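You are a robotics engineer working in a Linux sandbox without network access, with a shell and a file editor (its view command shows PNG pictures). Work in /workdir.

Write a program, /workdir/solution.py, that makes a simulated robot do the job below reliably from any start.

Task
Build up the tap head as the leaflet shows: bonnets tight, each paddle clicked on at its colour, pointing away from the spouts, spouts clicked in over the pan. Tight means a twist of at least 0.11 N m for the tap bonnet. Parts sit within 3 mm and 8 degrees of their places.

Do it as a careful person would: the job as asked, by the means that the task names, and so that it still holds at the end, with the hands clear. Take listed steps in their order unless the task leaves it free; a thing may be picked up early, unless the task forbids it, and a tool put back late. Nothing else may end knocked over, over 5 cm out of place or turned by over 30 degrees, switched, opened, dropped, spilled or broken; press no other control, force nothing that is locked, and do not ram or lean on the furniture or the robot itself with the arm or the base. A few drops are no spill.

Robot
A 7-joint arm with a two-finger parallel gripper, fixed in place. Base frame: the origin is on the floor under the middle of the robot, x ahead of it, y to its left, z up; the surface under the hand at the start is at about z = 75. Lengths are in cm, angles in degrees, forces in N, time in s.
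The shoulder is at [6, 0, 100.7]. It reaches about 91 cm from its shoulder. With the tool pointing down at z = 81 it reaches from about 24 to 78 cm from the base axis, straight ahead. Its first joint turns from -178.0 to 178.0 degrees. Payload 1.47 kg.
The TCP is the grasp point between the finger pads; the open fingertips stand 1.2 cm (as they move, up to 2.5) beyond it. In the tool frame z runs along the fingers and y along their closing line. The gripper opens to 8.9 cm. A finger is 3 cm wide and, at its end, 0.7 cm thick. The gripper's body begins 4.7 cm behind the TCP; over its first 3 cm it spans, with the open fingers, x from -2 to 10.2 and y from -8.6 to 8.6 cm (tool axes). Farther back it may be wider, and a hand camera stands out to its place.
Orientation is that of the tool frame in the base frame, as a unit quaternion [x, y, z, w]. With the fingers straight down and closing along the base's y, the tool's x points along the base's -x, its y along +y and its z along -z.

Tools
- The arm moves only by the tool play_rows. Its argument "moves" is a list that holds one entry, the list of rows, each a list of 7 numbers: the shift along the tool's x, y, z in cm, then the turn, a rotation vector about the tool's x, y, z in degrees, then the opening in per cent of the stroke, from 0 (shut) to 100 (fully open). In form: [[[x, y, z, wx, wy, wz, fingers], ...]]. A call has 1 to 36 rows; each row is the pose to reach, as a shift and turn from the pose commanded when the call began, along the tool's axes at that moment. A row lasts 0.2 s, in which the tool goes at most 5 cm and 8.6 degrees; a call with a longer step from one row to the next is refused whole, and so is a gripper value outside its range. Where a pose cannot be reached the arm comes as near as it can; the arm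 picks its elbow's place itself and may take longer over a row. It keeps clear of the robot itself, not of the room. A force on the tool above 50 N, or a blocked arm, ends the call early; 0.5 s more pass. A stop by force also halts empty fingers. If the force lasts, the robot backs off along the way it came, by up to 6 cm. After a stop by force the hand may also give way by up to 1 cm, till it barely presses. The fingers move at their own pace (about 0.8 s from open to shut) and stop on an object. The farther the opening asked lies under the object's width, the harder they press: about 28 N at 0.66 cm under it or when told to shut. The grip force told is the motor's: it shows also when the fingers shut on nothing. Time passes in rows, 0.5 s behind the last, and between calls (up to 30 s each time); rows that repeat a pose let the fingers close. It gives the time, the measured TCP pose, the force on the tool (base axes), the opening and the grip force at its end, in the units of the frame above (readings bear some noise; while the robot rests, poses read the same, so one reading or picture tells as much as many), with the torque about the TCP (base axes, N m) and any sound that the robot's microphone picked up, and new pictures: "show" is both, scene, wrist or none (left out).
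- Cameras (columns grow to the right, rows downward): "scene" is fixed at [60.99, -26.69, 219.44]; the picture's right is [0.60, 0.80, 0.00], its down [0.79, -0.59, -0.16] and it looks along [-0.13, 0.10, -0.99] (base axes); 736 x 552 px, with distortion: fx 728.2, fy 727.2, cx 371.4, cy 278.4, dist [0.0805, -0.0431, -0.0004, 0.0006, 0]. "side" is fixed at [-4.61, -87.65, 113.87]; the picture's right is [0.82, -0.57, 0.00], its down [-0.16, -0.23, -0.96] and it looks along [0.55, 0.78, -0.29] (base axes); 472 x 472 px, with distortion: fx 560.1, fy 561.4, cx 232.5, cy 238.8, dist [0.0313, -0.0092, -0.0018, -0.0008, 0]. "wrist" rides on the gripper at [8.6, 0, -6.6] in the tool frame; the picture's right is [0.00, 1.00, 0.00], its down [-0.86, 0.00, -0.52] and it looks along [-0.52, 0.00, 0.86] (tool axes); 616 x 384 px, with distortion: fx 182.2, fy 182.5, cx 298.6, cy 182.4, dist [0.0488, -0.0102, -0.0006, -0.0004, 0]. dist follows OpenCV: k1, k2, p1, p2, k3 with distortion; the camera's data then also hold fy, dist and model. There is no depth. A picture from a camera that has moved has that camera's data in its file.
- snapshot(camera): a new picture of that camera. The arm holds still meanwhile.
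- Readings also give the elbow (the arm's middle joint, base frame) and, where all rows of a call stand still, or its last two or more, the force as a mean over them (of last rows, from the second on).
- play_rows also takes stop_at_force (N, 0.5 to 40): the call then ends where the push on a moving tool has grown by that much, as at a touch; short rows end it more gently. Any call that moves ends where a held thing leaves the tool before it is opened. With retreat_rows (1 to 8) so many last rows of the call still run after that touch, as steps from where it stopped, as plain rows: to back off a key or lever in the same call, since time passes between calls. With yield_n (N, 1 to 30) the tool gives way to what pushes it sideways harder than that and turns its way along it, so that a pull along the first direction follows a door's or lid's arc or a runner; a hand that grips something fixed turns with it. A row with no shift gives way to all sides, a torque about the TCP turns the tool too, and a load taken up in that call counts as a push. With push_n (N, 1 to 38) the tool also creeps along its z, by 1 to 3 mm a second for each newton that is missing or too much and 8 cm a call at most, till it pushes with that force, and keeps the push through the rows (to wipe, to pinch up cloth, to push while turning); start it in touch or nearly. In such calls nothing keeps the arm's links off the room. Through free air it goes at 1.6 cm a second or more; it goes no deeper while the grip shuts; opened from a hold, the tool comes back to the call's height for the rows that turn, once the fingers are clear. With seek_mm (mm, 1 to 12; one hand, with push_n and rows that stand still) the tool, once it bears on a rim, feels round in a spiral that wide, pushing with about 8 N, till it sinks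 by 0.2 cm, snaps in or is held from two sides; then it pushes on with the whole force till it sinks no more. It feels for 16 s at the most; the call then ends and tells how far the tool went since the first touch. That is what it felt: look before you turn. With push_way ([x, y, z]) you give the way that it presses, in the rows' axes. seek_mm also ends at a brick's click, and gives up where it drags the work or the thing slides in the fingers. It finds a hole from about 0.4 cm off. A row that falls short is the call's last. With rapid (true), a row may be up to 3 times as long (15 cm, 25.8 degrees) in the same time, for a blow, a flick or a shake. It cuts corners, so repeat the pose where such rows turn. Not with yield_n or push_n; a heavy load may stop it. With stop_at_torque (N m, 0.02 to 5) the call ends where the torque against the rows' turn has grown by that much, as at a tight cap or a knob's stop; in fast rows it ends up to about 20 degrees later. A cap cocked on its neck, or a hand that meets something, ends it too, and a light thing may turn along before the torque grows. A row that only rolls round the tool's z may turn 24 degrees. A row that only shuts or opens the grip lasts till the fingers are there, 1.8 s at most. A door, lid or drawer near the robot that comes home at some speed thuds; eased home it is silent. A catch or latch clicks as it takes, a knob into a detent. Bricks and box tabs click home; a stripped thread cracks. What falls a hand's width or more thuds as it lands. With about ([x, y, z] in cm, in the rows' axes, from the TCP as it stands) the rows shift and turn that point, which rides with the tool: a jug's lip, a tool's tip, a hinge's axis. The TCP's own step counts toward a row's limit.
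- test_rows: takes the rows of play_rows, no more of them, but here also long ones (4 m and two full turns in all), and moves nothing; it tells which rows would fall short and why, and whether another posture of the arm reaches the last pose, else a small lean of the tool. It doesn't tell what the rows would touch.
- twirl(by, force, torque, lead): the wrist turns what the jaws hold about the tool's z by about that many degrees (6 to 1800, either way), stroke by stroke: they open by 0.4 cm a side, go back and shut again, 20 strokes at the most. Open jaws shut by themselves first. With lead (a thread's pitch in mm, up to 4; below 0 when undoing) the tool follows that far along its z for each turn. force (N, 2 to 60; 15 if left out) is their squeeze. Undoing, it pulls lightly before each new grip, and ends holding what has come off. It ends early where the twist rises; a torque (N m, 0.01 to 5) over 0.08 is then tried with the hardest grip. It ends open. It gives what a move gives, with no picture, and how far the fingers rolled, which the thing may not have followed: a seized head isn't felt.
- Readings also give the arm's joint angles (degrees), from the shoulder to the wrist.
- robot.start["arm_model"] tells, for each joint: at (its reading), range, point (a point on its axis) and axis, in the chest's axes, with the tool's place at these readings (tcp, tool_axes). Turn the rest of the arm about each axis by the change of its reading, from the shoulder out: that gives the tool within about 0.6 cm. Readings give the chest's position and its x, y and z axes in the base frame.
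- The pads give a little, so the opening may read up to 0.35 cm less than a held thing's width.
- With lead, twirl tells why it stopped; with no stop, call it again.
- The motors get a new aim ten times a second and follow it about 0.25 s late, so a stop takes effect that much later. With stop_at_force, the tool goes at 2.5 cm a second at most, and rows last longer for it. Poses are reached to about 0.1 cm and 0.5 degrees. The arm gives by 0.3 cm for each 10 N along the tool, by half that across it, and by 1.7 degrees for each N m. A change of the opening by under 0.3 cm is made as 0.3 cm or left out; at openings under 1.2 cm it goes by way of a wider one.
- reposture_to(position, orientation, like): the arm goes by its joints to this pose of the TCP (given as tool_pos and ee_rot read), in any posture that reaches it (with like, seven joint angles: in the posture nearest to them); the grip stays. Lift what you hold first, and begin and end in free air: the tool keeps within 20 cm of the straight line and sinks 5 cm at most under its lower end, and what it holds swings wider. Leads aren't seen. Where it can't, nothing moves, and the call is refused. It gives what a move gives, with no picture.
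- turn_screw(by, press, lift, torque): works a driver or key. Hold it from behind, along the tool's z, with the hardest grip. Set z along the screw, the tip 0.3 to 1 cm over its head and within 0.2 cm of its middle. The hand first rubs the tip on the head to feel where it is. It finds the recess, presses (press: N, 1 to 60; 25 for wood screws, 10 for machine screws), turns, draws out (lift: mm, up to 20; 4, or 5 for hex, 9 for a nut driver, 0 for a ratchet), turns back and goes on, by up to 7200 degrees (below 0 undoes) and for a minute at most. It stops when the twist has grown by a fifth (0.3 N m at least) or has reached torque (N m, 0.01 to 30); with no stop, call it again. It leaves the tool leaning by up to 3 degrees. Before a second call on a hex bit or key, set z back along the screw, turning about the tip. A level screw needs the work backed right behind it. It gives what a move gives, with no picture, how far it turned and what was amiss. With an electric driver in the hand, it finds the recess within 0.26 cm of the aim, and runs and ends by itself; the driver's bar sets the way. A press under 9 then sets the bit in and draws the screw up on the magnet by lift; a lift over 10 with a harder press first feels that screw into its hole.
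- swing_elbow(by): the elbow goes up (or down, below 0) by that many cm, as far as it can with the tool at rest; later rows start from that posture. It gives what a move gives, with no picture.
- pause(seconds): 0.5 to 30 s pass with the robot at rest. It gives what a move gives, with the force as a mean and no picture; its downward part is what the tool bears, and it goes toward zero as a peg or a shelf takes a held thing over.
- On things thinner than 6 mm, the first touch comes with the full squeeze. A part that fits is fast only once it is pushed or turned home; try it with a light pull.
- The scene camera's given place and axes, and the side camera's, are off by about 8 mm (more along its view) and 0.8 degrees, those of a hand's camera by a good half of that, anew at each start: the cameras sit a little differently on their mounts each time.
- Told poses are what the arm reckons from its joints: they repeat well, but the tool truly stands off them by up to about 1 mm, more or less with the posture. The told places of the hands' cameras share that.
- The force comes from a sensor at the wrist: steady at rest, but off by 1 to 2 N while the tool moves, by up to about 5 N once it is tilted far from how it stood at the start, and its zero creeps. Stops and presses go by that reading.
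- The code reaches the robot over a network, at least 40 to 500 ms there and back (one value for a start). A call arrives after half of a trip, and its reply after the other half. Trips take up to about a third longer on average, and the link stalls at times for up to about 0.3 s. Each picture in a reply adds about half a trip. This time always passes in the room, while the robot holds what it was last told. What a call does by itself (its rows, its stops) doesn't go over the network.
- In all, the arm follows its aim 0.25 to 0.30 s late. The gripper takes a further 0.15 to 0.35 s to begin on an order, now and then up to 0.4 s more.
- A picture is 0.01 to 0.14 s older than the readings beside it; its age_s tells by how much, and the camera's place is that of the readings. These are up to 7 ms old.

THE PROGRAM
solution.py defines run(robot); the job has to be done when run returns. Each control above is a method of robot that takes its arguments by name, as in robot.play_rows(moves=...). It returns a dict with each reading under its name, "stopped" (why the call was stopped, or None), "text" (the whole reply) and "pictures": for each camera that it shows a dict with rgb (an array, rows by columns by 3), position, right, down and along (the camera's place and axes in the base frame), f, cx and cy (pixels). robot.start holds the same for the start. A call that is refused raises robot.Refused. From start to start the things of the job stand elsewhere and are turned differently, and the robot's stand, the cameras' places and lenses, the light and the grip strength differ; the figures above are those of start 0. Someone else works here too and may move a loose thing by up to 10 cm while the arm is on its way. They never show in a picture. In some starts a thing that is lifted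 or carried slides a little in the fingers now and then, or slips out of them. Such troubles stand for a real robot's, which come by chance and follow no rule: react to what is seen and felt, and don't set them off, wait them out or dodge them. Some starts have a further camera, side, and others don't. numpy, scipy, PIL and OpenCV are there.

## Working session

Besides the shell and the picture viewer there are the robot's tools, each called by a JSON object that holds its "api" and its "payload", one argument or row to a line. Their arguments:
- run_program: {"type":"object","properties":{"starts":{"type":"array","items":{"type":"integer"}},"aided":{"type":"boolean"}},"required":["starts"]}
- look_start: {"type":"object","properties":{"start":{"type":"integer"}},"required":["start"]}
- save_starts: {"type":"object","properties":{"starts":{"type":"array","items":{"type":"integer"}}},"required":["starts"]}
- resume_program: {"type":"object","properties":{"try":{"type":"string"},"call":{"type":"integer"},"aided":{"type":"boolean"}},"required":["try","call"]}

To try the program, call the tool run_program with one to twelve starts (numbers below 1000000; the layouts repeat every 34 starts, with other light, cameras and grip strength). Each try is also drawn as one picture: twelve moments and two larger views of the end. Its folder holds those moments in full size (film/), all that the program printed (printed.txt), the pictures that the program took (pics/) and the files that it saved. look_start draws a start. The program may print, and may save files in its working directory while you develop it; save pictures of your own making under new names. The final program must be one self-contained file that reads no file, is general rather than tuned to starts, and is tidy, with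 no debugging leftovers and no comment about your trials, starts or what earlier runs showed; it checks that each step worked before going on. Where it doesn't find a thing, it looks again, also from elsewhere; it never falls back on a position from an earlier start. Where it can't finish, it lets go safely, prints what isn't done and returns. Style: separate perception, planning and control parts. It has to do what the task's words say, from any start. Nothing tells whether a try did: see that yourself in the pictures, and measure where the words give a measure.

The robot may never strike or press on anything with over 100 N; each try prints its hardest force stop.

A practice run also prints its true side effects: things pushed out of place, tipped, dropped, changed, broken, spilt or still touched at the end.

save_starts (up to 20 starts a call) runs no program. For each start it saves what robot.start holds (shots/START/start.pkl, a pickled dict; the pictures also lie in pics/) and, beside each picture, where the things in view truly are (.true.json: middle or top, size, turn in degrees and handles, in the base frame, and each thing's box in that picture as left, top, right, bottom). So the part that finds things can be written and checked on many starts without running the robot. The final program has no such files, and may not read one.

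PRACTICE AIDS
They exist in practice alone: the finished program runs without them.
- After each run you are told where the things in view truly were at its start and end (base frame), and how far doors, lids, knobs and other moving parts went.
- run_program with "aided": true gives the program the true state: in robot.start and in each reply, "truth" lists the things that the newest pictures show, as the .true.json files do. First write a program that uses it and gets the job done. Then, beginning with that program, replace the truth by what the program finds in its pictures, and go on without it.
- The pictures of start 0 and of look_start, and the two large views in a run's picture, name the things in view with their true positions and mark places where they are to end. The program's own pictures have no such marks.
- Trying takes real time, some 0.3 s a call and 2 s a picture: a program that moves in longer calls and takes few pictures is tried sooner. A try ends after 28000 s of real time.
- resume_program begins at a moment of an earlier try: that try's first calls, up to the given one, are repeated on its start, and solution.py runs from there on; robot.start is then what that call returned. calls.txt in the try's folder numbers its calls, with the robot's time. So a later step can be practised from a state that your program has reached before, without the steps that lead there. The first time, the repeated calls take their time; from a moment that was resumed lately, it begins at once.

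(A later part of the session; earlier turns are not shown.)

```bash
cd /workdir && ls && wc -l src/*
```

```text
dev
pics
runs
shots
solution.py
src
start0
v
   146 src/00_head.py
   113 src/05_kinds.py
   161 src/10_view.py
   134 src/20_taphead.py
   115 src/25_fit.py
    67 src/27_spring.py
   401 src/30_bench.py
    69 src/33_stray.py
    55 src/35_check.py
   103 src/50_kin.py
   313 src/55_plan.py
   155 src/70_arm.py
   561 src/80_job.py
  2393 total
## context 7 (from 20:45 27 Dec): run 023 (12 starts run in parallel, 15 min; 2 were killed hard early, probably memory -> keep <=8 starts per call). Spout can end 5-6 deg off (turns in grip) -> comb it.
dev/resume.py: `python dev/build.py dev/resume.py [dev/exp.py]` + dev/resume.txt ("run step-name-substring") to resume a try with reconstructed Job state.
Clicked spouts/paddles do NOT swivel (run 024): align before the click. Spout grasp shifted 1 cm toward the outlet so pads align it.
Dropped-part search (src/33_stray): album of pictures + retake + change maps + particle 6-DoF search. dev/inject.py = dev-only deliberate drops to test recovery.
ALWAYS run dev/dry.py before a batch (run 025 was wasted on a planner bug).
```

```bash
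cd /workdir && cat src/80_job*
```

```text
# =============================================================================
# Control: looking round
# =============================================================================

class Scout:
    """Moves the hand camera about to find the tap head and all that lies round it."""
    SHIFTS = ((0, 0), (-4, 8), (3, -8), (-7, -4), (6, 4))       # each survey looks from other places than the last

    def __init__(self, arm):
        self.arm, self.kin, self.rig = arm, arm.kinematics, arm.rig
        self.head = None
        self.close_views = []
        self.shifts = cycle(self.SHIFTS)

    def viewpoint(self, camera_place, pitch):
        """A reachable tool pose that has the hand camera at a place, or as near it as can be."""
        outward = unit((camera_place - self.kin.shoulder) * [1, 1, 0])
        for shift in (0, -3, 3, -6, 6, -10, 10, -15, 15, -20, 20, -26, -34):
            for lean in (pitch, pitch - 12, pitch + 12, pitch - 24):
                R = tool_axes(heading(outward) + 180, lean)
                pose = Pose(camera_place + shift * outward - R @ self.rig.mount.p, R)
                if self.kin.reaches(pose):
                    return pose
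        raise Trouble("no pose to look from")

    def locate_head(self):
        self.head = find_head(self.arm.look(), self.kin.shoulder)
        facing = heading((self.head.pose if self.head else self.arm.pose).p - self.kin.shoulder)
        self.arm.reposture(self.kin.from_polar([42.0, facing, BENCH_Z + 34, 0.0, 0.0, 180.0]))
        for azimuth in (facing, 0, 40, -40, 80, -80, 20, -20, 60, -60):
            if self.head and self.calibrate():
                return self.head
            place = self.kin.shoulder + about_z(azimuth)[:, 0] * 50
            self.arm.fly(self.viewpoint(np.r_[place[:2], BENCH_Z + 36], 25), BENCH_Z + 26)
            self.head = find_head(self.arm.look(), self.kin.shoulder)
        raise Trouble("the tap head was not found")

    def calibrate(self):
        """Looks at the head from all round, which fixes its place and the camera's mount."""
        views = []
        for yaw, pitch, distance in ((180, 20, 24), (60, 0, 21), (100, 25, 19), (140, -15, 22), (180, 0, 19),
                                     (220, -15, 22), (260, 25, 19), (300, 0, 21)):
            R = tool_axes(self.head.pose.yaw + yaw, pitch)
            camera = self.head.pose.at([-4.0, -1.4, DECK_Z]) - distance * (R @ self.rig.mount.R[:, 2])
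            pose = Pose(camera - R @ self.rig.mount.p, R)
            if not self.kin.reaches(pose):
                continue
            self.arm.fly(pose, BENCH_Z + (14 if views else 26))
            views.append(self.arm.look())
            if len(views) == 1:
                self.head = find_head(views[0], self.kin.shoulder)
                if not self.head:
                    return False
        if len(views) < 5 or calibrate(views, self.head, self.rig) > 0.6:
            return False
        learn_colours(views, self.head, self.rig)
        self.close_views = views
        return True

    def survey(self):
        """Pictures of the whole station; the first time, those of the calibration come with them."""
        views, self.close_views = self.close_views, []
        side = 1 if self.head.pose.local(self.arm.aim.p)[1] > 0 else -1
        dx, dy = next(self.shifts)
        self.arm.grip = FULL_OPENING
        for x, pitch, ys in ((min(3 + dx, 4), 25, (42, 21, 0, -21, -42)), (-16 + dx, 10, (-42, -21, 0, 21, 42))):
            for y in ys:
                camera = self.head.pose.at([x, side * np.clip(y + dy, -45, 45), 27])
                self.arm.fly(self.viewpoint(camera, pitch), BENCH_Z + 17)
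                views.append(self.arm.look())
        return views


# =============================================================================
# Control: taking, inserting and setting down
# =============================================================================

class Handler:
    """Takes parts from the bench and brings them to where they go."""
    LEAST_SUPPORT = {PAN: 0.3, GRILLE: 0.25, PLUNGER: 0.28, SPRING: 0.16, BONNET: 0.36, PADDLE: 0.48, SPOUT: 0.26}

    def __init__(self, arm, stock):
        self.arm, self.kin, self.stock = arm, arm.kinematics, stock
        self.part = self.grasp = None
        self.vain_looks = []                     # where the camera was when a part did not show
        self.retaken = []                        # the album's views that have been taken again

    def planner(self, without=None):
        return Planner(self.kin, self.stock, without)

    def holding(self):
        return self.part is not None and self.arm.gripping

    def travel(self, goal, opening=None):
        """Goes to a pose. Jaws that are to be narrower there close before, those to be wider open after."""
        load = [skin(replace(self.part, pose=self.grasp.tool.inverse()).solids, 1.5)] if self.part else []
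        if opening and opening < self.arm.grip:
            self.arm.set_grip(opening)
        self.arm.follow(self.planner().route(self.arm.aim, goal, self.arm.wrist, self.arm.opening, load))
        if opening and opening > self.arm.grip:
            self.arm.set_grip(opening)

    def look_down(self, points, height, axes=None):
        """A picture from some height right over some points."""
        axes = tool_axes(heading(points.mean(0) - self.kin.shoulder) + 180, 15) if axes is None else axes
        self.travel(self.planner().lookout(points, height, axes, self.arm.rig.mount, self.vain_looks), FULL_OPENING)
        view = self.arm.look()
        self.stock.remember([view])
        return view

    def look_at(self, thing, axes=None):
        """A close picture of a thing from above; a long one lies across it."""
        if thing.kind in (PAN, GRILLE):
            away = abs(wrap(thing.pose.yaw - heading(thing.pose.p - self.kin.shoulder))) < 90
            axes = tool_axes(thing.pose.yaw + 180 * away, 15)
        corners = np.vstack(thing.solids)
        points = box(*zip(corners.min(0)[:2], corners.max(0)[:2]), (thing.top,)) if thing.kind.round else corners
        return self.look_down(points, thing.top + 12 - points[:, 2].mean(), axes)

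    def search_springs(self, area, half_x, half_y):
        """The springs on a patch round a pose, by a close look."""
        return self.stock.check_springs(self.look_down(area.at(face(half_x, half_y, 1.5)), 13), area, half_x, half_y)

    def trace(self, part):
        """Looks for a dropped part by taking earlier pictures of the place again."""
        views, changes = [], []
        for old, things in self.stock.pictures_of(part, self.retaken):
            self.retaken.append(old)
            with suppress(Trouble):
                self.travel(old.tool, FULL_OPENING)
                views.append(self.arm.look())
                changes.append(change_map(old, views[-1], BENCH_Z + 2, self.stock.changes_since(things)))
        found = find_dropped(part, views, changes, self.stock.things) if len(views) > 1 else None
        DEV_dump(self, part, views, changes, found)  # DEV
        if found and found.support > self.LEAST_SUPPORT[part.kind]:
            self.stock.missing.remove(part)
            flat = found.settled(BENCH_Z).pose.inverse() @ found.pose
            if part.kind is SPOUT or np.linalg.norm(flat.p) > 0.4 or np.linalg.norm(turn_vector(flat.R)) > 12:
                self.stock.loose.append(found)

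    def confirm(self, thing, views, shift):
        before = thing.pose
        support = self.stock.refit(thing, views, shift)
        print("  seen", thing.name, round(support, 2), (thing.pose.p - before.p).round(2)[:2], thing.pose.p.round(2))  # DEV
        if support < self.LEAST_SUPPORT[thing.kind]:
            self.stock.doubt(thing)
            self.vain_looks.append(views[-1].told.p)
            raise Trouble(f"the {thing.name} is not where it was")

    def inspect(self, thing):
        """Makes sure of a loose part and its pose by a close look. Gives the picture."""
        grasp = next(self.planner(thing).grasps(thing), None)
        view = self.look_at(thing, grasp and grasp.on(thing.pose).R)
        self.confirm(thing, [view], 0.8)
        return view

    def take(self, thing, grasp, first_view):
        self.travel(hover_over(thing, grasp.on(thing.pose)), grasp.opening)
        self.confirm(thing, [first_view, self.arm.look()], 0.3)
        racked = thing.kind is SPOUT and thing.upright
        bare_load = self.arm.load() if racked else None
        pose = grasp.on(thing.pose)
        if self.arm.feel(pose, 0.3, 4.0) and self.arm.pose.p[2] > pose.p[2] + 0.25:
            self.stock.doubt(thing)
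            raise Trouble(f"the fingers met something beside the {thing.name}")
        self.arm.set_grip(grasp.width - grasp.squeeze)
        print("  took", thing.name, thing.rest, self.arm.opening, self.arm.reading["grip_force"], self.kin.polar(pose).round())  # DEV
        if not self.arm.gripping or abs(self.arm.opening - grasp.width + 0.15) > 0.5 \
                or thing.kind is PAN and support_of(thing, self.arm.look()) < 0.2:
            self.stock.doubt(thing)
            raise Trouble(f"the {thing.name} was not gripped well")
        if racked:
            self.draw_from_rack(pose @ grasp.tool.inverse(), grasp, bare_load)
        else:
            self.arm.move(self.arm.aim.raised(2.0), 0.7)
        self.stock.loose.remove(thing)
        self.part, self.grasp = replace(thing, taken_after=len(self.stock.album), witnesses=[]), grasp
        self.arm.move(self.arm.aim.raised(3.5))

    def draw_from_rack(self, spout, grasp, bare_load):
        """Stands a gripped spout straight in its hole, so that it does not bind, and draws it out."""
        straight = Pose.flat(*(spout.at(0.9 * UP) - 0.9 * UP), spout.yaw) @ grasp.tool
        self.arm.move(straight)
        self.arm.spiral_in(straight, 0.1)
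        self.arm.move(straight.raised(2.6), 0.3)
        load = self.arm.load() - bare_load
        print("  load", round(load, 2))  # DEV
        if load > 0.95:
            self.arm.feel(straight)
            raise Trouble("the rack came up with the spout")

    def carry(self, pose, height):
        """Brings the held part to some height over a pose. Gives the tool's pose for when it is there."""
        seat = pose @ self.grasp.tool
        self.travel(seat.raised(height))
        self.arm.look()
        if not self.holding():
            raise Trouble(f"the {self.part.name} slipped from the fingers")
        return seat

    def short_of(self, seat):
        return self.arm.pose.p[2] - seat.p[2]

    def insert(self, seat, snug, loose, beyond=0.8):
        """Lowers the held part to its seat, and feels round for the way in where it meets a rim.

        It is in when it gets within `snug` of the seat. As it may have slid along the pads, it is also in when it
        gets within `loose` and no deeper, and the way in is also sought a little to either side.
        """
        above, along_pads = seat.at_height(self.arm.aim.p[2]), unit(np.cross(seat.R[:, 1], UP))
        for aside in (0.0, 0.55, -0.55):
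            if aside:
                self.arm.move(self.arm.aim.at_height(above.p[2]), 1.0)
                self.arm.move(above.shifted(aside * along_pads))
            for _ in range(3):
                touched = self.arm.feel(self.arm.aim.at_height(seat.p[2] - beyond))
                before = self.short_of(seat)
                print("  down", touched, round(before, 2))  # DEV
                if before > snug and self.holding():
                    self.arm.press(5, seek_mm=4)
                    print("  seek", (self.arm.pose.p - seat.p).round(2), str(self.arm.reading["stopped"])[:70])  # DEV
                if not self.holding():
                    raise Trouble(f"the {self.part.name} slipped from the fingers")
                stuck = before - self.short_of(seat) < 0.15
                if self.short_of(seat) < (loose if stuck else snug):
                    return
                if stuck:
                    break
        raise Trouble(f"the {self.part.name} does not go in")

    def let_go(self, gap=0.8):
        """Opens the jaws a little and rises till the hand is clear."""
        self.arm.set_grip(self.arm.opening + gap)
        self.part = self.grasp = None
        self.rise()

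    def rise(self):
        planner = self.planner()
        poses = [self.arm.aim.raised(height) for height in range(3, 17)]
        self.arm.move(next((pose for pose in poses if planner.clear([pose], [0.0, 4.0, FULL_OPENING])), poses[-1]), 2.0)

    def set_down(self, pose):
        """Puts the held part on the bench, or a spout in the rack. Gives it as it should then lie."""
        seat = self.carry(pose, 3.0)
        thing = replace(self.part, pose=pose, support=1.0)
        if thing.kind is SPOUT and thing.upright:
            self.insert(seat, 0.4, 1.0)
        else:
            self.arm.feel(seat.raised(-0.8), 0.15, 2.5)
            thing = thing.settled(BENCH_Z)
        self.stock.loose.append(thing)
        self.let_go()
        if thing.kind is SPOUT and not thing.upright:
            thing.witnesses = [self.arm.look()]
        return thing

    def move_aside(self, thing, view):
        plan = self.planner(thing).to_free_spot(thing)
        if not plan:
            self.stock.doubt(thing)
            raise Trouble(f"the {thing.name} cannot be got at")
        self.take(thing, plan[0], view)
        return self.set_down(plan[1])

    def free_the_hand(self):
        """Sets down what the hand holds, if anything, and leaves it open and clear of all things."""
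        if self.holding():
            self.rise()
            self.set_down(self.planner().free_goal(self.part, self.grasp) or self.part.pose)
            return
        if self.part:
            self.stock.missing.append(replace(self.part, pose=self.arm.pose @ self.grasp.tool.inverse()))
        self.let_go()


# =============================================================================
# Control: the job
# =============================================================================

class Job:
    TRIES = 7                                    # for each step

    def __init__(self, robot):
        self.arm = Arm(robot)
        self.scout = Scout(self.arm)
        self.head = self.stock = self.hands = None
        self.clicked = []
        self.again = False                       # whether the step in hand has failed before

    # ---- finding and fetching ----

    def begin(self):
        self.head = self.scout.locate_head()
        self.stock = Stock(self.head, [Thing(TAP_HEAD, self.head.pose)])
        self.hands = Handler(self.arm, self.stock)
        self.look_round()

    def look_round(self):
        self.stock.update(self.scout.survey())

    def choose(self, part):
        """The likeliest of the loose things that may serve as a part."""
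        things = [thing for thing in self.stock.loose if thing.kind is part.kind and thing.colour == part.colour]
        if part.kind is SPRING and all(self.stock.doubts(thing) for thing in things):
            things = self.comb_for_springs() or things
        if not things:
            raise Trouble(f"no {part.name} is in sight")
        return max(things, key=self.stock.promise)

    def comb_for_springs(self):
        """Close looks all over the station, till one shows a spring."""
        for row, x in enumerate((-12, -21, -3, 6)):
            for y in range(-40, 41, 10):
                with suppress(Trouble):
                    springs = self.hands.search_springs(self.head.spot(x, y * (-1) ** row, 0), 4.5, 5.0)
                    if springs := [spring for spring in springs if not self.stock.doubts(spring)]:
                        return springs
        return []

    def fetch(self, part, place, height):
        """Holds a part at some height over a place; one that lies awkwardly is first set down elsewhere."""
        thing = self.choose(part)
        for _ in range(6):
            view = self.hands.inspect(thing)
            plan = self.hands.planner(thing).to_place(thing, place)
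            if plan:
                self.hands.take(thing, plan[0], view)
                return self.hands.carry(plan[1], height)
            may_topple = not thing.upright and part.kind in (PLUNGER, PADDLE)
            thing = self.hands.move_aside(thing, view)
            if may_topple:
                self.look_round()
                thing = self.choose(part)
        raise Trouble(f"no grasp fits the {part.name}")

    def clear_pocket(self):
        """Sets the springs that lie where the pan goes out on the bench."""
        for y in VALVE_YS:
            area = self.head.spot(POCKET_X, y, POCKET_Z)
            for _ in range(4):
                springs = [spring for spring in self.hands.search_springs(area, 3.6, 4.8)
                           if (np.abs(self.head.pose.local(spring.middle)[:2] - [POCKET_X, 0]) < [4.3, 13.4]).all()]
                if not springs:
                    break
                spring = max(springs, key=self.stock.promise)
                self.hands.move_aside(spring, self.hands.inspect(spring))

    # ---- fitting ----

    def in_place(self, part):
        """Whether a close look shows a part at its place. One that lies beside it is noted as loose."""
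        seen = fitted_part(part, self.hands.look_at(part))
        if seen and part.kind in (PAN, GRILLE) and (
                seen.support < 0.6 or np.linalg.norm(seen.pose.p - part.pose.p) > (0.38 if part.kind is PAN else 0.28)):
            self.stock.loose = [thing for thing in self.stock.loose if thing.kind is not part.kind] + [seen]
            return False
        return seen is not None

    def fit(self, part, bring_home):
        """Has a part brought home, unless it has got there in a failed try, and checks that it is."""
        if self.again and self.in_place(part):
            self.stock.loose = [thing for thing in self.stock.loose if np.linalg.norm(thing.middle - part.middle) > 1.2]
            self.stock.fixed.append(part)
            return
        bring_home(part)
        part.taken_after = self.hands.part.taken_after
        self.stock.fixed.append(part)
        try:
            self.hands.let_go(0.35 if part.kind is PAN else 0.9)
            if not self.in_place(part):
                raise Trouble(f"the {part.name} does not show at its place")
        except Trouble:
            self.stock.fixed.remove(part)
            self.stock.missing.append(replace(part))
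            raise

    def seat_pan(self, part):
        off_the_block = -0.08 * part.pose.R[:, 0]
        seat = self.fetch(part, part.pose.shifted(off_the_block), 4.5)
        self.hands.insert(seat, 0.15, 0.9)
        self.arm.spiral_in(seat.shifted(-off_the_block).at_height(self.arm.aim.p[2] + 0.05), 0.0)

    def seat_grille(self, part):
        """The last circling also brings the pan to the middle of its play."""
        seat = self.fetch(part, part.pose, 3.5)
        self.hands.insert(seat, 0.15, 0.9)
        self.arm.spiral_in(seat.at_height(self.arm.aim.p[2] + 0.05), 0.25)

    def seat_plunger(self, part):
        self.hands.insert(self.fetch(part, part.pose, 4.0), 0.3, 1.0)

    def seat_spring(self, part):
        """It is let go with its foot in the valve's neck, and sinks the rest of the way."""
        self.hands.insert(self.fetch(part, part.pose.raised(0.65), 4.0), 0.2, 0.9, beyond=0.2)

    def seat_bonnet(self, part):
        self.hands.insert(self.fetch(part, part.pose, 3.8), 0.3, 0.75)

    def seat_paddle(self, part):
        self.hands.insert(self.fetch(part, part.pose, 2.6), 0.3, 0.85)

    def seat_spout(self, part):
        seat = self.fetch(part, part.pose, 2.6)
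        self.arm.sounds.clear()
        self.hands.insert(seat, 0.1, 0.55, beyond=1.0)
        self.click(part, (19, 26))

    def click(self, part, forces):
        """Presses down, harder if need be, till a part is heard to snap home."""
        for force in forces:
            self.arm.press(force, rows=12, yield_n=2)
            print("  pressed", self.arm.sounds, self.arm.pose.local(part.pose.p).round(2), self.arm.reading["ft_force"])  # DEV
            self.arm.ease_off()
            print("  eased", self.arm.pose.local(part.pose.p).round(2), self.arm.reading["ft_force"])  # DEV
            if any("snap" in sound or "click" in sound for sound in self.arm.sounds):
                return self.clicked.append(part)
        raise Trouble(f"the {part.name} did not click home")

    def feel_top(self, top, opening):
        """Sets the fingertips down on a spot. Gives how much higher they met something."""
        pose = top @ pinch(180, 0, 0, 0.0, opening)
        self.hands.travel(pose.raised(3.2), max(opening, 1.4))
        if not opening:
            self.arm.set_grip(0.0)
        self.arm.feel(pose.raised(-0.6))
        print("  top", round(self.hands.short_of(pose), 2))  # DEV
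        return self.hands.short_of(pose)

    def tighten(self, bonnet):
        """Starts the bonnet on its thread under a push, screws it down till it is tight, and feels that it is down."""
        home = bonnet.pose.raised(THREAD_END_Z - THREAD_START_Z)
        grip = Pose.flat(*bonnet.pose.p) @ pinch(heading(home.p - self.arm.kinematics.shoulder) + 270, 0, 0, 0.4, 3.14)
        self.hands.travel(grip.raised(4.0), 4.4)
        self.arm.look()
        self.arm.feel(grip, 0.4, 4.0)
        self.arm.set_grip(2.4)
        if not self.arm.gripping or self.hands.short_of(grip) > 0.5:
            raise Trouble("the bonnet could not be gripped")
        self.arm.press(5)
        turned = self.arm.roll(200, 12, push_n=5, stop_at_torque=0.12)
        print("  rolled", round(turned), self.arm.reading["stopped"], (self.arm.pose.p - grip.p).round(2))  # DEV
        for _ in range(4):
            turned += self.arm.twirl(1400 - turned, THREAD_LEAD_MM, torque=0.2)
            print("  twirled", round(turned), self.arm.reading["stopped"], (self.arm.pose.p - grip.p).round(2))  # DEV
            if self.arm.reading["stopped"] or turned > 1300:
                break
        if "twist" not in str(self.arm.reading["stopped"]):
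            raise Trouble("the bonnet did not get tight")
        tight = self.arm.aim
        self.hands.rise()
        if self.feel_top(home.raised(1.8), 1.4) > 0.3:
            self.hands.rise()
            self.hands.travel(tight.raised(4.0), 4.4)
            self.arm.feel(tight, 0.4, 4.0)
            self.arm.twirl(-turned - 60, -THREAD_LEAD_MM, torque=0.4)
            raise Trouble("the bonnet had bound on its thread")
        self.hands.rise()
        bonnet.pose = home

    def point_paddle(self, paddle):
        """Sees that a paddle, still loose on its stem, points straight back; closing jaws bring its lever round."""
        for _ in range(3):
            seen = fitted_part(paddle, self.hands.look_at(paddle))
            if not seen:
                raise Trouble(f"the {paddle.name} does not show on its stem")
            if abs(wrap(seen.pose.yaw - paddle.pose.yaw)) < 3.5:
                return
            lever = paddle.pose @ Pose.flat(3.2, 0, 0) @ pinch(180, 0, 0, 0.0, 1.6)
            self.hands.travel(lever.raised(4.0), 5.6)
            self.arm.feel(lever, 0.3, 3.0)
            self.arm.set_grip(1.7)
            self.hands.let_go()
        raise Trouble(f"the {paddle.name} does not point away from the spouts")

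    def click_spout(self, spout):
        """For a spout that slid from the fingers in its socket; any other was clicked in as it was brought."""
        if spout in self.clicked:
            return
        grasp = all_grasps(SPOUT, 0)[0]
        self.hands.travel(hover_over(spout, grasp.on(spout.pose)), grasp.opening)
        self.arm.feel(grasp.on(spout.pose), 0.3, 4.0)
        self.arm.set_grip(0.0)
        self.arm.sounds.clear()
        self.click(spout, (19, 26))
        self.hands.let_go()

    def click_paddle(self, paddle):
        if paddle in self.clicked:
            return
        self.point_paddle(paddle)
        if abs(self.feel_top(paddle.pose.raised(1.9), 0.0)) > 0.5:
            raise Trouble(f"the {paddle.name} is not down on its stem")
        self.arm.sounds.clear()
        self.click(paddle, (32, 37))
        self.hands.rise()

    # ---- the steps, and what to do when one fails ----

    def steps(self):
        """The leaflet's steps in their order, as (what, how)."""
        def fitting(part, bring_home, where=""):
            return f"fitting the {part.name}{where}", partial(self.fit, part, bring_home)

        spot = self.head.spot
        valves = [(y, colour, f" of the {colour} valve") for y, colour in zip(VALVE_YS, self.head.colours)]
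        steps = [("clearing the pocket", self.clear_pocket),
                 fitting(Thing(PAN, spot(POCKET_X, 0, POCKET_Z)), self.seat_pan),
                 fitting(Thing(GRILLE, spot(POCKET_X, 0, GRILLE_Z)), self.seat_grille)]
        steps += [fitting(Thing(PLUNGER, spot(0, y, PLUNGER_Z)), self.seat_plunger, where) for y, _, where in valves]
        steps += [fitting(Thing(SPRING, spot(0, y, SPRING_Z)), self.seat_spring, where) for y, _, where in valves]
        for y, _, where in valves:
            bonnet = Thing(BONNET, spot(0, y, THREAD_START_Z))
            steps += [fitting(bonnet, self.seat_bonnet, where), (f"tightening the bonnet{where}", partial(self.tighten, bonnet))]
        for y, colour, _ in valves:
            paddle = Thing(PADDLE, spot(0, y, PADDLE_Z), colour)
            steps += [fitting(paddle, self.seat_paddle), (f"clicking the {paddle.name} on", partial(self.click_paddle, paddle))]
        for y, _, where in valves:
            spout = Thing(SPOUT, spot(SOCKET_X, y, SPOUT_Z))
            steps += [fitting(spout, self.seat_spout, where), (f"clicking the spout{where} in", partial(self.click_spout, spout))]
        return steps

    def persist(self, what, step):
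        """Does a step; after each failure it frees the hand, looks round and tries again. True if it worked."""
        print(what)  # DEV
        for attempt in range(self.TRIES):
            try:
                self.again = attempt > 0
                if self.again:
                    self.hands.free_the_hand()
                    for part in list(self.stock.missing):
                        self.hands.trace(part)
                    self.look_round()
                step()
                return True
            except Exception as trouble:
                print(f"While {what}: {trouble}")
                isinstance(trouble, Trouble) or print(__import__("traceback").format_exc())  # DEV
        return False

    def stand_clear(self):
        """Ends with an empty hand high over the bench."""
        for _ in range(3):
            with suppress(Trouble):
                if self.hands.part or self.arm.aim.p[2] < BENCH_Z + 14:
                    self.hands.free_the_hand()
                return self.hands.travel(self.arm.aim.at_height(BENCH_Z + 27), FULL_OPENING)

    def do_all(self):
        try:
            self.begin()
        except Trouble as trouble:
            return print(f"Nothing is done: {trouble}.")
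        left = self.steps()
        while left and self.persist(*left[0]):
            left.pop(0)
        self.stand_clear()
        print("Not done: " + "; ".join(what for what, _ in left) + "." if left else "The tap head is built up.")


def run(robot):
    Job(robot).do_all()
```

```bash
cd /workdir && cat src/00_head.py src/05_kinds.py src/10_view.py
```

```text
"""Builds up the dispenser tap head: pan, grille, plungers, springs, bonnets, paddles, spouts.

Lengths are in cm, angles in degrees, forces in N. The file has four parts: geometry,
perception (hand camera), planning (grasps, free places, paths) and control (arm and job).
"""
import heapq
from contextlib import suppress
from dataclasses import dataclass, field, replace
from functools import cached_property, lru_cache, partial
from itertools import cycle, islice, product

import cv2
import numpy as np
from scipy.optimize import least_squares
from scipy.spatial import ConvexHull
from scipy.spatial.transform import Rotation

# =============================================================================
# Geometry
# =============================================================================

UP = np.array([0.0, 0.0, 1.0])
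TOOL_DOWN = np.diag([-1.0, 1.0, -1.0])
BENCH_Z = 75.0
FULL_OPENING = 8.87

# The tap head, in its own frame: origin on the bench under the middle valve,
# x away from the pan, y along the row of valves.
VALVE_YS = (8.5, 0.0, -8.5)
DECK_Z = 4.0
NECK_Z = 6.9
GRILLE_Z, PLUNGER_Z, SPRING_Z, PADDLE_Z, SPOUT_Z = 1.0, 4.6, 5.8, 7.8, 2.7      # the feet of the fitted parts
THREAD_START_Z, THREAD_END_Z, THREAD_LEAD_MM = 6.6, 6.0, 2.0                     # likewise for a bonnet
MARK_X, MARK_DY, MARK_SIDE = -2.4, -2.8, 1.4
SOCKET_X, SOCKET_RADIUS = -4.0, 0.55
POCKET_X, POCKET_Z = -10.2, 0.6
STATION_HALF_WIDTH = 44.0                        # tape lines part it from the next stations
COLOURS = ("red", "yellow", "blue")


class Trouble(Exception):
    """A step did not work out."""


def unit(v):
    return np.asarray(v, float) / np.linalg.norm(v)


def wrap(angle):
    return (angle + 180.0) % 360.0 - 180.0


def heading(v):
    return float(np.degrees(np.arctan2(v[1], v[0])))


def turn(vector):
    """Rotation matrix of a rotation vector in degrees."""
    return cv2.Rodrigues(np.radians(np.asarray(vector, float)))[0]


def turn_vector(matrix):
    return Rotation.from_matrix(matrix).as_rotvec(degrees=True)


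def about_z(angle):
    return turn([0.0, 0.0, angle])


def tool_axes(yaw, pitch=0.0):
    """Fingers down; the hand camera trails the heading `yaw` and rises with `pitch`."""
    return about_z(yaw) @ TOOL_DOWN @ turn([0.0, pitch, 0.0])


def fingertip_reach(opening):
    """How far the fingertips stand beyond the TCP: they swing on 5.5 cm links."""
    return float(np.sqrt(5.5 ** 2 - (opening / 2 - 0.89) ** 2)) - 3.0


@dataclass(frozen=True)
class Pose:
    p: np.ndarray
    R: np.ndarray

    @staticmethod
    def flat(x, y, z, yaw=0.0):
        return Pose(np.array([x, y, z], float), about_z(yaw))

    @property
    def yaw(self):
        return heading(self.R[:, 0])

    def at(self, points):
        return np.asarray(points, float) @ self.R.T + self.p

    def local(self, points):
        return (np.asarray(points, float) - self.p) @ self.R

    def inverse(self):
        return Pose(-self.R.T @ self.p, self.R.T)

    def __matmul__(self, other):
        return Pose(self.at(other.p), self.R @ other.R)

    def shifted(self, offset):
        return Pose(self.p + np.asarray(offset, float), self.R)

    def raised(self, height):
        return self.shifted(height * UP)

    def at_height(self, z):
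        return self.raised(z - self.p[2])


def box(x, y, z):
    return np.array([[a, b, c] for a in x for b in y for c in z], float)


def ring(radius, z, count=24):
    a = np.arange(count) * 2 * np.pi / count
    return np.stack([radius * np.cos(a), radius * np.sin(a), np.full(count, float(z))], 1)


def cylinder(radius, low, high):
    return np.vstack([ring(radius, low), ring(radius, high)])


def finger_solids(opening):
    """Convex pieces of the two fingers and their links, in the tool frame: end, shank, knuckle, link."""
    pad, tip = opening / 2, fingertip_reach(opening)
    elbow_y, elbow_z = 4.8 + 0.43 * opening, -3.0 - 0.24 * opening
    one = [box((-1.5, 1.5), (pad, pad + 0.7), (tip - 1.8, tip)),
           box((-1.5, 1.5), (pad, pad + 1.15), (tip - 5.4, tip - 1.8)),
           box((-1.8, 1.8), (pad + 0.3, pad + 1.6), (tip - 5.4, tip - 4.1)),
           np.vstack([box((-1.8, 1.8), (pad + 0.3, pad + 1.6), (tip - 5.2,)),
                      box((-1.8, 1.8), (elbow_y,), (elbow_z,)), box((-1.8, 1.8), (1.0, elbow_y), (-6.2,))])]
    return one + [solid * [1, -1, 1] for solid in one]


HAND_BODY = [box((-2.5, 3.2), (-5.2, 5.2), (-14.5, -4.7)),       # palm
             box((-5.4, -2.5), (-1.9, 1.9), (-11.6, -7.2)),      # the box on its back
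             box((7.2, 10.4), (-2.3, 2.3), (-9.7, -5.5)),        # camera
             box((3.2, 8.0), (-0.8, 0.8), (-12.5, -7.5)),        # its stalk
             cylinder(5.4, -17.0, -14.5), cylinder(4.8, -29.0, -17.0)]




def tube(path, radius):
    """Convex pieces of a round tube along a path of (x, z) points."""
    path = np.asarray(path, float)
    along = np.gradient(path, axis=0)
    hoops = [ring(radius, 0, 12) @ turn([0, np.degrees(np.arctan2(dx, dz)), 0]).T + [x, 0, z]
             for (x, z), (dx, dz) in zip(path, along)]
    return [np.vstack(pair) for pair in zip(hoops, hoops[1:])]


@dataclass(frozen=True, eq=False)
class Kind:
    """A sort of thing. Its frame stands under its axis and lies as the head's does once it is fitted."""
    name: str
    solids: list                                 # its bulk, in convex pieces
    looks: list                                  # groups of convex pieces whose outlines show as edges
    round: bool = False                          # the same from all sides
    falls: tuple = ()                            # how it lies once it has fallen over: turns about x, then y

    @cached_property
    def rests(self):
        """Its pose on a level surface for each way that it can lie; the first is upright."""
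        turns = [turn([0, dip, 0]) @ turn([roll, 0, 0]) for roll, dip in ((0, 0),) + self.falls]
        return [Pose(-(np.vstack(self.solids) @ R[2]).min() * UP, R) for R in turns]

    def laid(self, rest, spot):
        """Its pose when it lies in one of its rests, with its middle over a spot."""
        return spot @ self.rests[rest].shifted(Thing(self, self.rests[rest]).middle * [-1, -1, 0])


@dataclass(eq=False)
class Thing:
    kind: Kind
    pose: Pose
    colour: str = ""
    support: float = 0.0                         # how well pictures bear its pose out, 0 to 1
    taken_after: int = 0                         # how many pictures the album held when it was last picked up
    witnesses: list = field(default_factory=list)    # the views that show it, if it lies where a look round would miss it

    @property
    def solids(self):
        return [self.pose.at(solid) for solid in self.kind.solids]

    @property
    def middle(self):
        corners = np.vstack(self.solids)
        return (corners.min(0) + corners.max(0)) / 2

    @property
    def bottom(self):
        return np.vstack(self.solids)[:, 2].min()

    @property
    def top(self):
        return np.vstack(self.solids)[:, 2].max()

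    @property
    def name(self):
        return f"{self.colour} {self.kind.name}".strip()

    @property
    def rest(self):
        """Which of its kind's rests it is nearest to."""
        return int(np.argmax([rest.R[2] @ self.pose.R[2] for rest in self.kind.rests]))

    @property
    def upright(self):
        return self.rest == 0

    def settled(self, floor):
        """The thing as it comes to lie when it is let go just over a level floor."""
        yaw = (self.pose @ self.kind.rests[self.rest].inverse()).yaw
        return replace(self, pose=self.kind.laid(self.rest, Pose.flat(*self.middle[:2], floor, yaw)))


def face(half_x, half_y, z):
    return box((-half_x, half_x), (-half_y, half_y), (z,))


def slab(half_x, half_y, low, high):
    return box((-half_x, half_x), (-half_y, half_y), (low, high))


SPOUT_PATH = [(0, 2.3), (0, 4.6)] + [(3 * np.cos(a) - 3, 4.9 + 3 * np.sin(a)) for a in np.linspace(0, np.pi, 9)]
SPOUT_SOLIDS = [cylinder(0.5, 0, 1.7), cylinder(0.8, 1.7, 2.3)] + tube(SPOUT_PATH + [(-6, 4.4)], 0.5)
PLUNGER_SOLIDS = [cylinder(0.8, 0, 1.0), cylinder(0.3, 1.0, 4.6)]
PADDLE_SOLIDS = [cylinder(1.08, 0, 1.85),
                 np.vstack([box((0.5,), (-0.8, 0.8), (0.08, 1.72)), box((4.72,), (-0.8, 0.8), (0.08, 0.82))])]

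PAN = Kind("pan", [slab(2.8, 12.0, 0, 2.0)], [[face(2.77, 11.97, 2.0)]])
GRILLE = Kind("grille", [slab(2.35, 11.55, 0, 1.7), slab(1.6, 0.3, 1.7, 3.2)], [[face(2.35, 11.52, 1.65)]])
PLUNGER = Kind("plunger", PLUNGER_SOLIDS, [PLUNGER_SOLIDS], round=True, falls=((98, 0),))
SPRING = Kind("spring", [cylinder(0.7, 0, 1.5)], [[cylinder(0.7, 0, 1.5)], [ring(0.52, 1.5)]],
              round=True, falls=((90, 0),))
BONNET = Kind("bonnet", [cylinder(1.57, 0, 1.8)],
              [[cylinder(1.57, 0, 1.8)], [ring(1.57, 1.8)], [ring(0.38, 1.8)]], round=True)
PADDLE = Kind("paddle", PADDLE_SOLIDS, [PADDLE_SOLIDS], falls=((90, 3.4), (-90, 3.4), (180, 16)))
SPOUT = Kind("spout", SPOUT_SOLIDS, [SPOUT_SOLIDS[1:]], falls=((92.5, -2.2), (-92.5, -2.2)))
RACK = Kind("spout rack", [slab(2.0, 9.0, 0, 1.8)], [[face(2.0, 9.0, 1.8)]])
PEG_PLATE = Kind("peg plate", [slab(2.0, 8.0, 0, 1.0)], [[face(2.0, 8.0, 1.0)]])
RACK_HOLES, RACK_FLOOR = (-6.0, 0.0, 6.0), 0.1
SPOUT_LEAN = 3.0                                 # a spout leans toward its outlet in the rack's loose hole
BLOCK = box((-5.95, 2.7), (-13.4, 13.4), (0, DECK_Z))
LUGS = box((-6.05, -3.75), (-15.7, 15.7), (0, 0.3))
LUG_SCREWS = [cylinder(0.45, 0, 0.55) + [-4.9, y, 0] for y in (-14.6, 14.6)]
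POCKET = [box((-13.6, -5.95), (-13.4, 13.4), (0, POCKET_Z))] + [box(x, y, (0, 1.25)) for x, y in (
    ((-13.6, -13.1), (-13.4, 13.4)), ((-7.2, -5.95), (-13.4, 13.4)),
    ((-13.6, -5.95), (-13.4, -12.1)), ((-13.6, -5.95), (12.1, 13.4)))]
VALVES = [cylinder(radius, DECK_Z, top) + [0, y, 0] for y in VALVE_YS for radius, top in ((1.5, 5.5), (1.18, NECK_Z))]
TAP_HEAD = Kind("tap head", [BLOCK, LUGS] + LUG_SCREWS + POCKET + VALVES, [])


# =============================================================================
# Perception: pictures
# =============================================================================

@dataclass
class Rig:
    """What is known of the hand camera; refined once the tap head has been seen."""
    mount: Pose                                  # the told camera frame in the tool frame
    error: Pose = field(default_factory=lambda: Pose(np.zeros(3), np.eye(3)))
    wood: np.ndarray = None                      # chroma of the bench top
    white: np.ndarray = None                     # chroma of the tap head's deck


def told_camera(picture):
    u, _, vt = np.linalg.svd(np.array([picture["right"], picture["down"], picture["along"]]).T)
    return Pose(np.array(picture["position"], float), u @ vt)


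def told_tool(reading):
    return Pose(np.array(reading["tool_pos"], float), Rotation.from_quat(reading["ee_rot"]).as_matrix())


def chroma(rgb):
    """Log ratios red/green and blue/green, which shade and exposure leave alone."""
    log = np.log(np.asarray(rgb, np.float32) + 6.0)
    return np.stack([log[..., 0] - log[..., 1], log[..., 2] - log[..., 1]], -1)


def ramp(value, zero, one):
    return np.clip((value - zero) / (one - zero), 0.0, 1.0).astype(np.float32)


def lookup(image, pixels, outside=0.0):
    """Bilinear samples of an image at an array of (column, row) positions."""
    flat = np.asarray(pixels, np.float32).reshape(-1, 2)
    count = len(flat)
    grid = np.resize(flat, (count // 1024 + 1, np.clip(count, 1, 1024), 2))
    values = cv2.remap(image, grid, None, cv2.INTER_LINEAR,
                       borderMode=cv2.BORDER_CONSTANT, borderValue=(outside,) * 4)
    values = values.reshape((-1,) + image.shape[2:])[:count]
    return values.reshape(pixels.shape[:-1] + image.shape[2:])


def plane_grid(pose, half_x, half_y, step):
    """Points on the x-y plane of a pose; the first index runs along its x."""
    xs, ys = (np.arange(-round(h / step), round(h / step) + 1) * step for h in (half_x, half_y))
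    x, y = np.meshgrid(xs, ys, indexing="ij")
    return pose.at(np.stack([x, y, np.zeros_like(x)], -1))


class View:
    """One picture of the hand camera with its geometry."""

    def __init__(self, picture, opening, rig):
        self.picture = picture["rgb"]
        self.told = told_camera(picture)
        self.opening, self.rig = opening, rig
        self.focal = np.array([picture["f"], picture.get("fy", picture["f"])], float)
        self.centre = np.array([picture["cx"], picture["cy"]], float)
        self.dist = np.array(picture.get("dist", np.zeros(5)), float)
        self._maps = {}

    @property
    def rgb(self):
        return self.map("rgb")

    @property
    def camera(self):
        return self.told @ self.rig.error

    @property
    def tool(self):
        return self.told @ self.rig.mount.inverse()

    def project(self, points, camera=None):
        q = (camera or self.camera).local(points)
        depth = np.maximum(q[..., 2], 0.1)
        x, y = q[..., 0] / depth, q[..., 1] / depth
        r2 = np.minimum(x * x + y * y, 4.0)
        k1, k2, p1, p2, k3 = self.dist
        gain = 1 + r2 * (k1 + r2 * (k2 + r2 * k3))
        bent = np.stack([x * gain + 2 * p1 * x * y + p2 * (r2 + 2 * x * x),
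                         y * gain + p1 * (r2 + 2 * y * y) + 2 * p2 * x * y], -1)
        return np.where(q[..., 2:] > 0.1, np.clip(bent, -20, 20) * self.focal + self.centre, -4000.0)

    def on_level(self, pixels, z):
        """Where the rays through some pixels meet the level z."""
        bent = (np.asarray(pixels, float).reshape(-1, 1, 2) - self.centre) / self.focal
        straight = cv2.undistortPointsIter(bent, np.eye(3), self.dist, None, None, (3, 30, 1e-6))
        rays = np.c_[straight.reshape(-1, 2), np.ones(len(bent))] @ self.camera.R.T
        return self.camera.p + rays * ((z - self.camera.p[2]) / np.minimum(rays[:, 2:], -1e-3))

    def sample(self, image, points, outside=0.0):
        return lookup(image, self.project(points), outside)

    def paint(self, solids, grow=0):
        """Mask of the pixels that some convex solids cover."""
        mask = np.zeros(self.rgb.shape[:2], np.uint8)
        for solid in solids:
            pixels = self.project(solid)
            pixels = pixels[pixels[:, 0] > -3999]
            if len(pixels) > 2:
                hull = cv2.convexHull(np.round(pixels * 16).astype(np.int32))
                cv2.fillConvexPoly(mask, hull, 1, shift=4)
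        return cv2.dilate(mask, np.ones((2 * grow + 1,) * 2, np.uint8))

    def map(self, name):
        """A per-pixel map by its name in PIXEL_MAPS, worked out once."""
        if name not in self._maps:
            self._maps[name] = PIXEL_MAPS[name](self)
        return self._maps[name]

    def forget(self):
        self._maps.clear()


def open_map(view):
    """1 where the hand itself does not block the picture."""
    body = box((-2.0, 3.9), (-5.5, 5.5), (-4.7, -7.0))
    solids = [view.tool.at(s) for s in finger_solids(view.opening) + [body]]
    return 1.0 - view.paint(solids, 1 if view.rig.wood is not None else 10).astype(np.float32)


def chroma_map(view):
    return chroma(cv2.GaussianBlur(view.rgb, (0, 0), 0.6))


def tint_map(view):
    """Chroma as (u, v): anything grey is near (0, 0), the bench's wood near (1, 0)."""
    dx, dy = view.rig.wood - view.rig.white
    return ((chroma_map(view) - view.rig.white) @ np.array([[dx, -dy], [dy, dx]]) / (dx * dx + dy * dy)).astype(np.float32)


def solid_map(view):
    """1 where something other than the bench's wood shows."""
    u, v = np.moveaxis(tint_map(view), -1, 0)
    other = np.maximum.reduce([ramp(u, 0.7, 0.35), ramp(np.abs(v), 0.18, 0.45), ramp(u, 1.45, 1.9)])
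    light = view.map("light")
    around = cv2.medianBlur(light.astype(np.uint8), 31).astype(np.float32) + 5
    other = np.maximum(other, ramp(light / around, 0.55, 0.35))
    return cv2.morphologyEx(other, cv2.MORPH_CLOSE, np.ones((3, 3), np.uint8))


def shine_map(view):
    """High on thin streaks, light or dark, such as chrome shows."""
    light = view.map("light")
    streaks = np.abs(light - cv2.medianBlur(light.astype(np.uint8), 15)) / view.map("level")
    return cv2.GaussianBlur(np.minimum(streaks, 0.5), (0, 0), 1.5)


PIXEL_MAPS = {
    "rgb": lambda view: np.asarray(view.picture, np.float32)[..., :3],
    "open": open_map,
    "chroma": chroma_map,
    "light": lambda view: view.rgb.mean(-1),
    "level": lambda view: float(np.percentile(view.map("light"), 70)),
    "tint": tint_map,
    "solid": solid_map,
    "shine": shine_map,
    "dark": lambda view: ramp(cv2.GaussianBlur(view.map("light"), (0, 0), 2.0) / view.map("level"), 0.7, 0.55),
}
```

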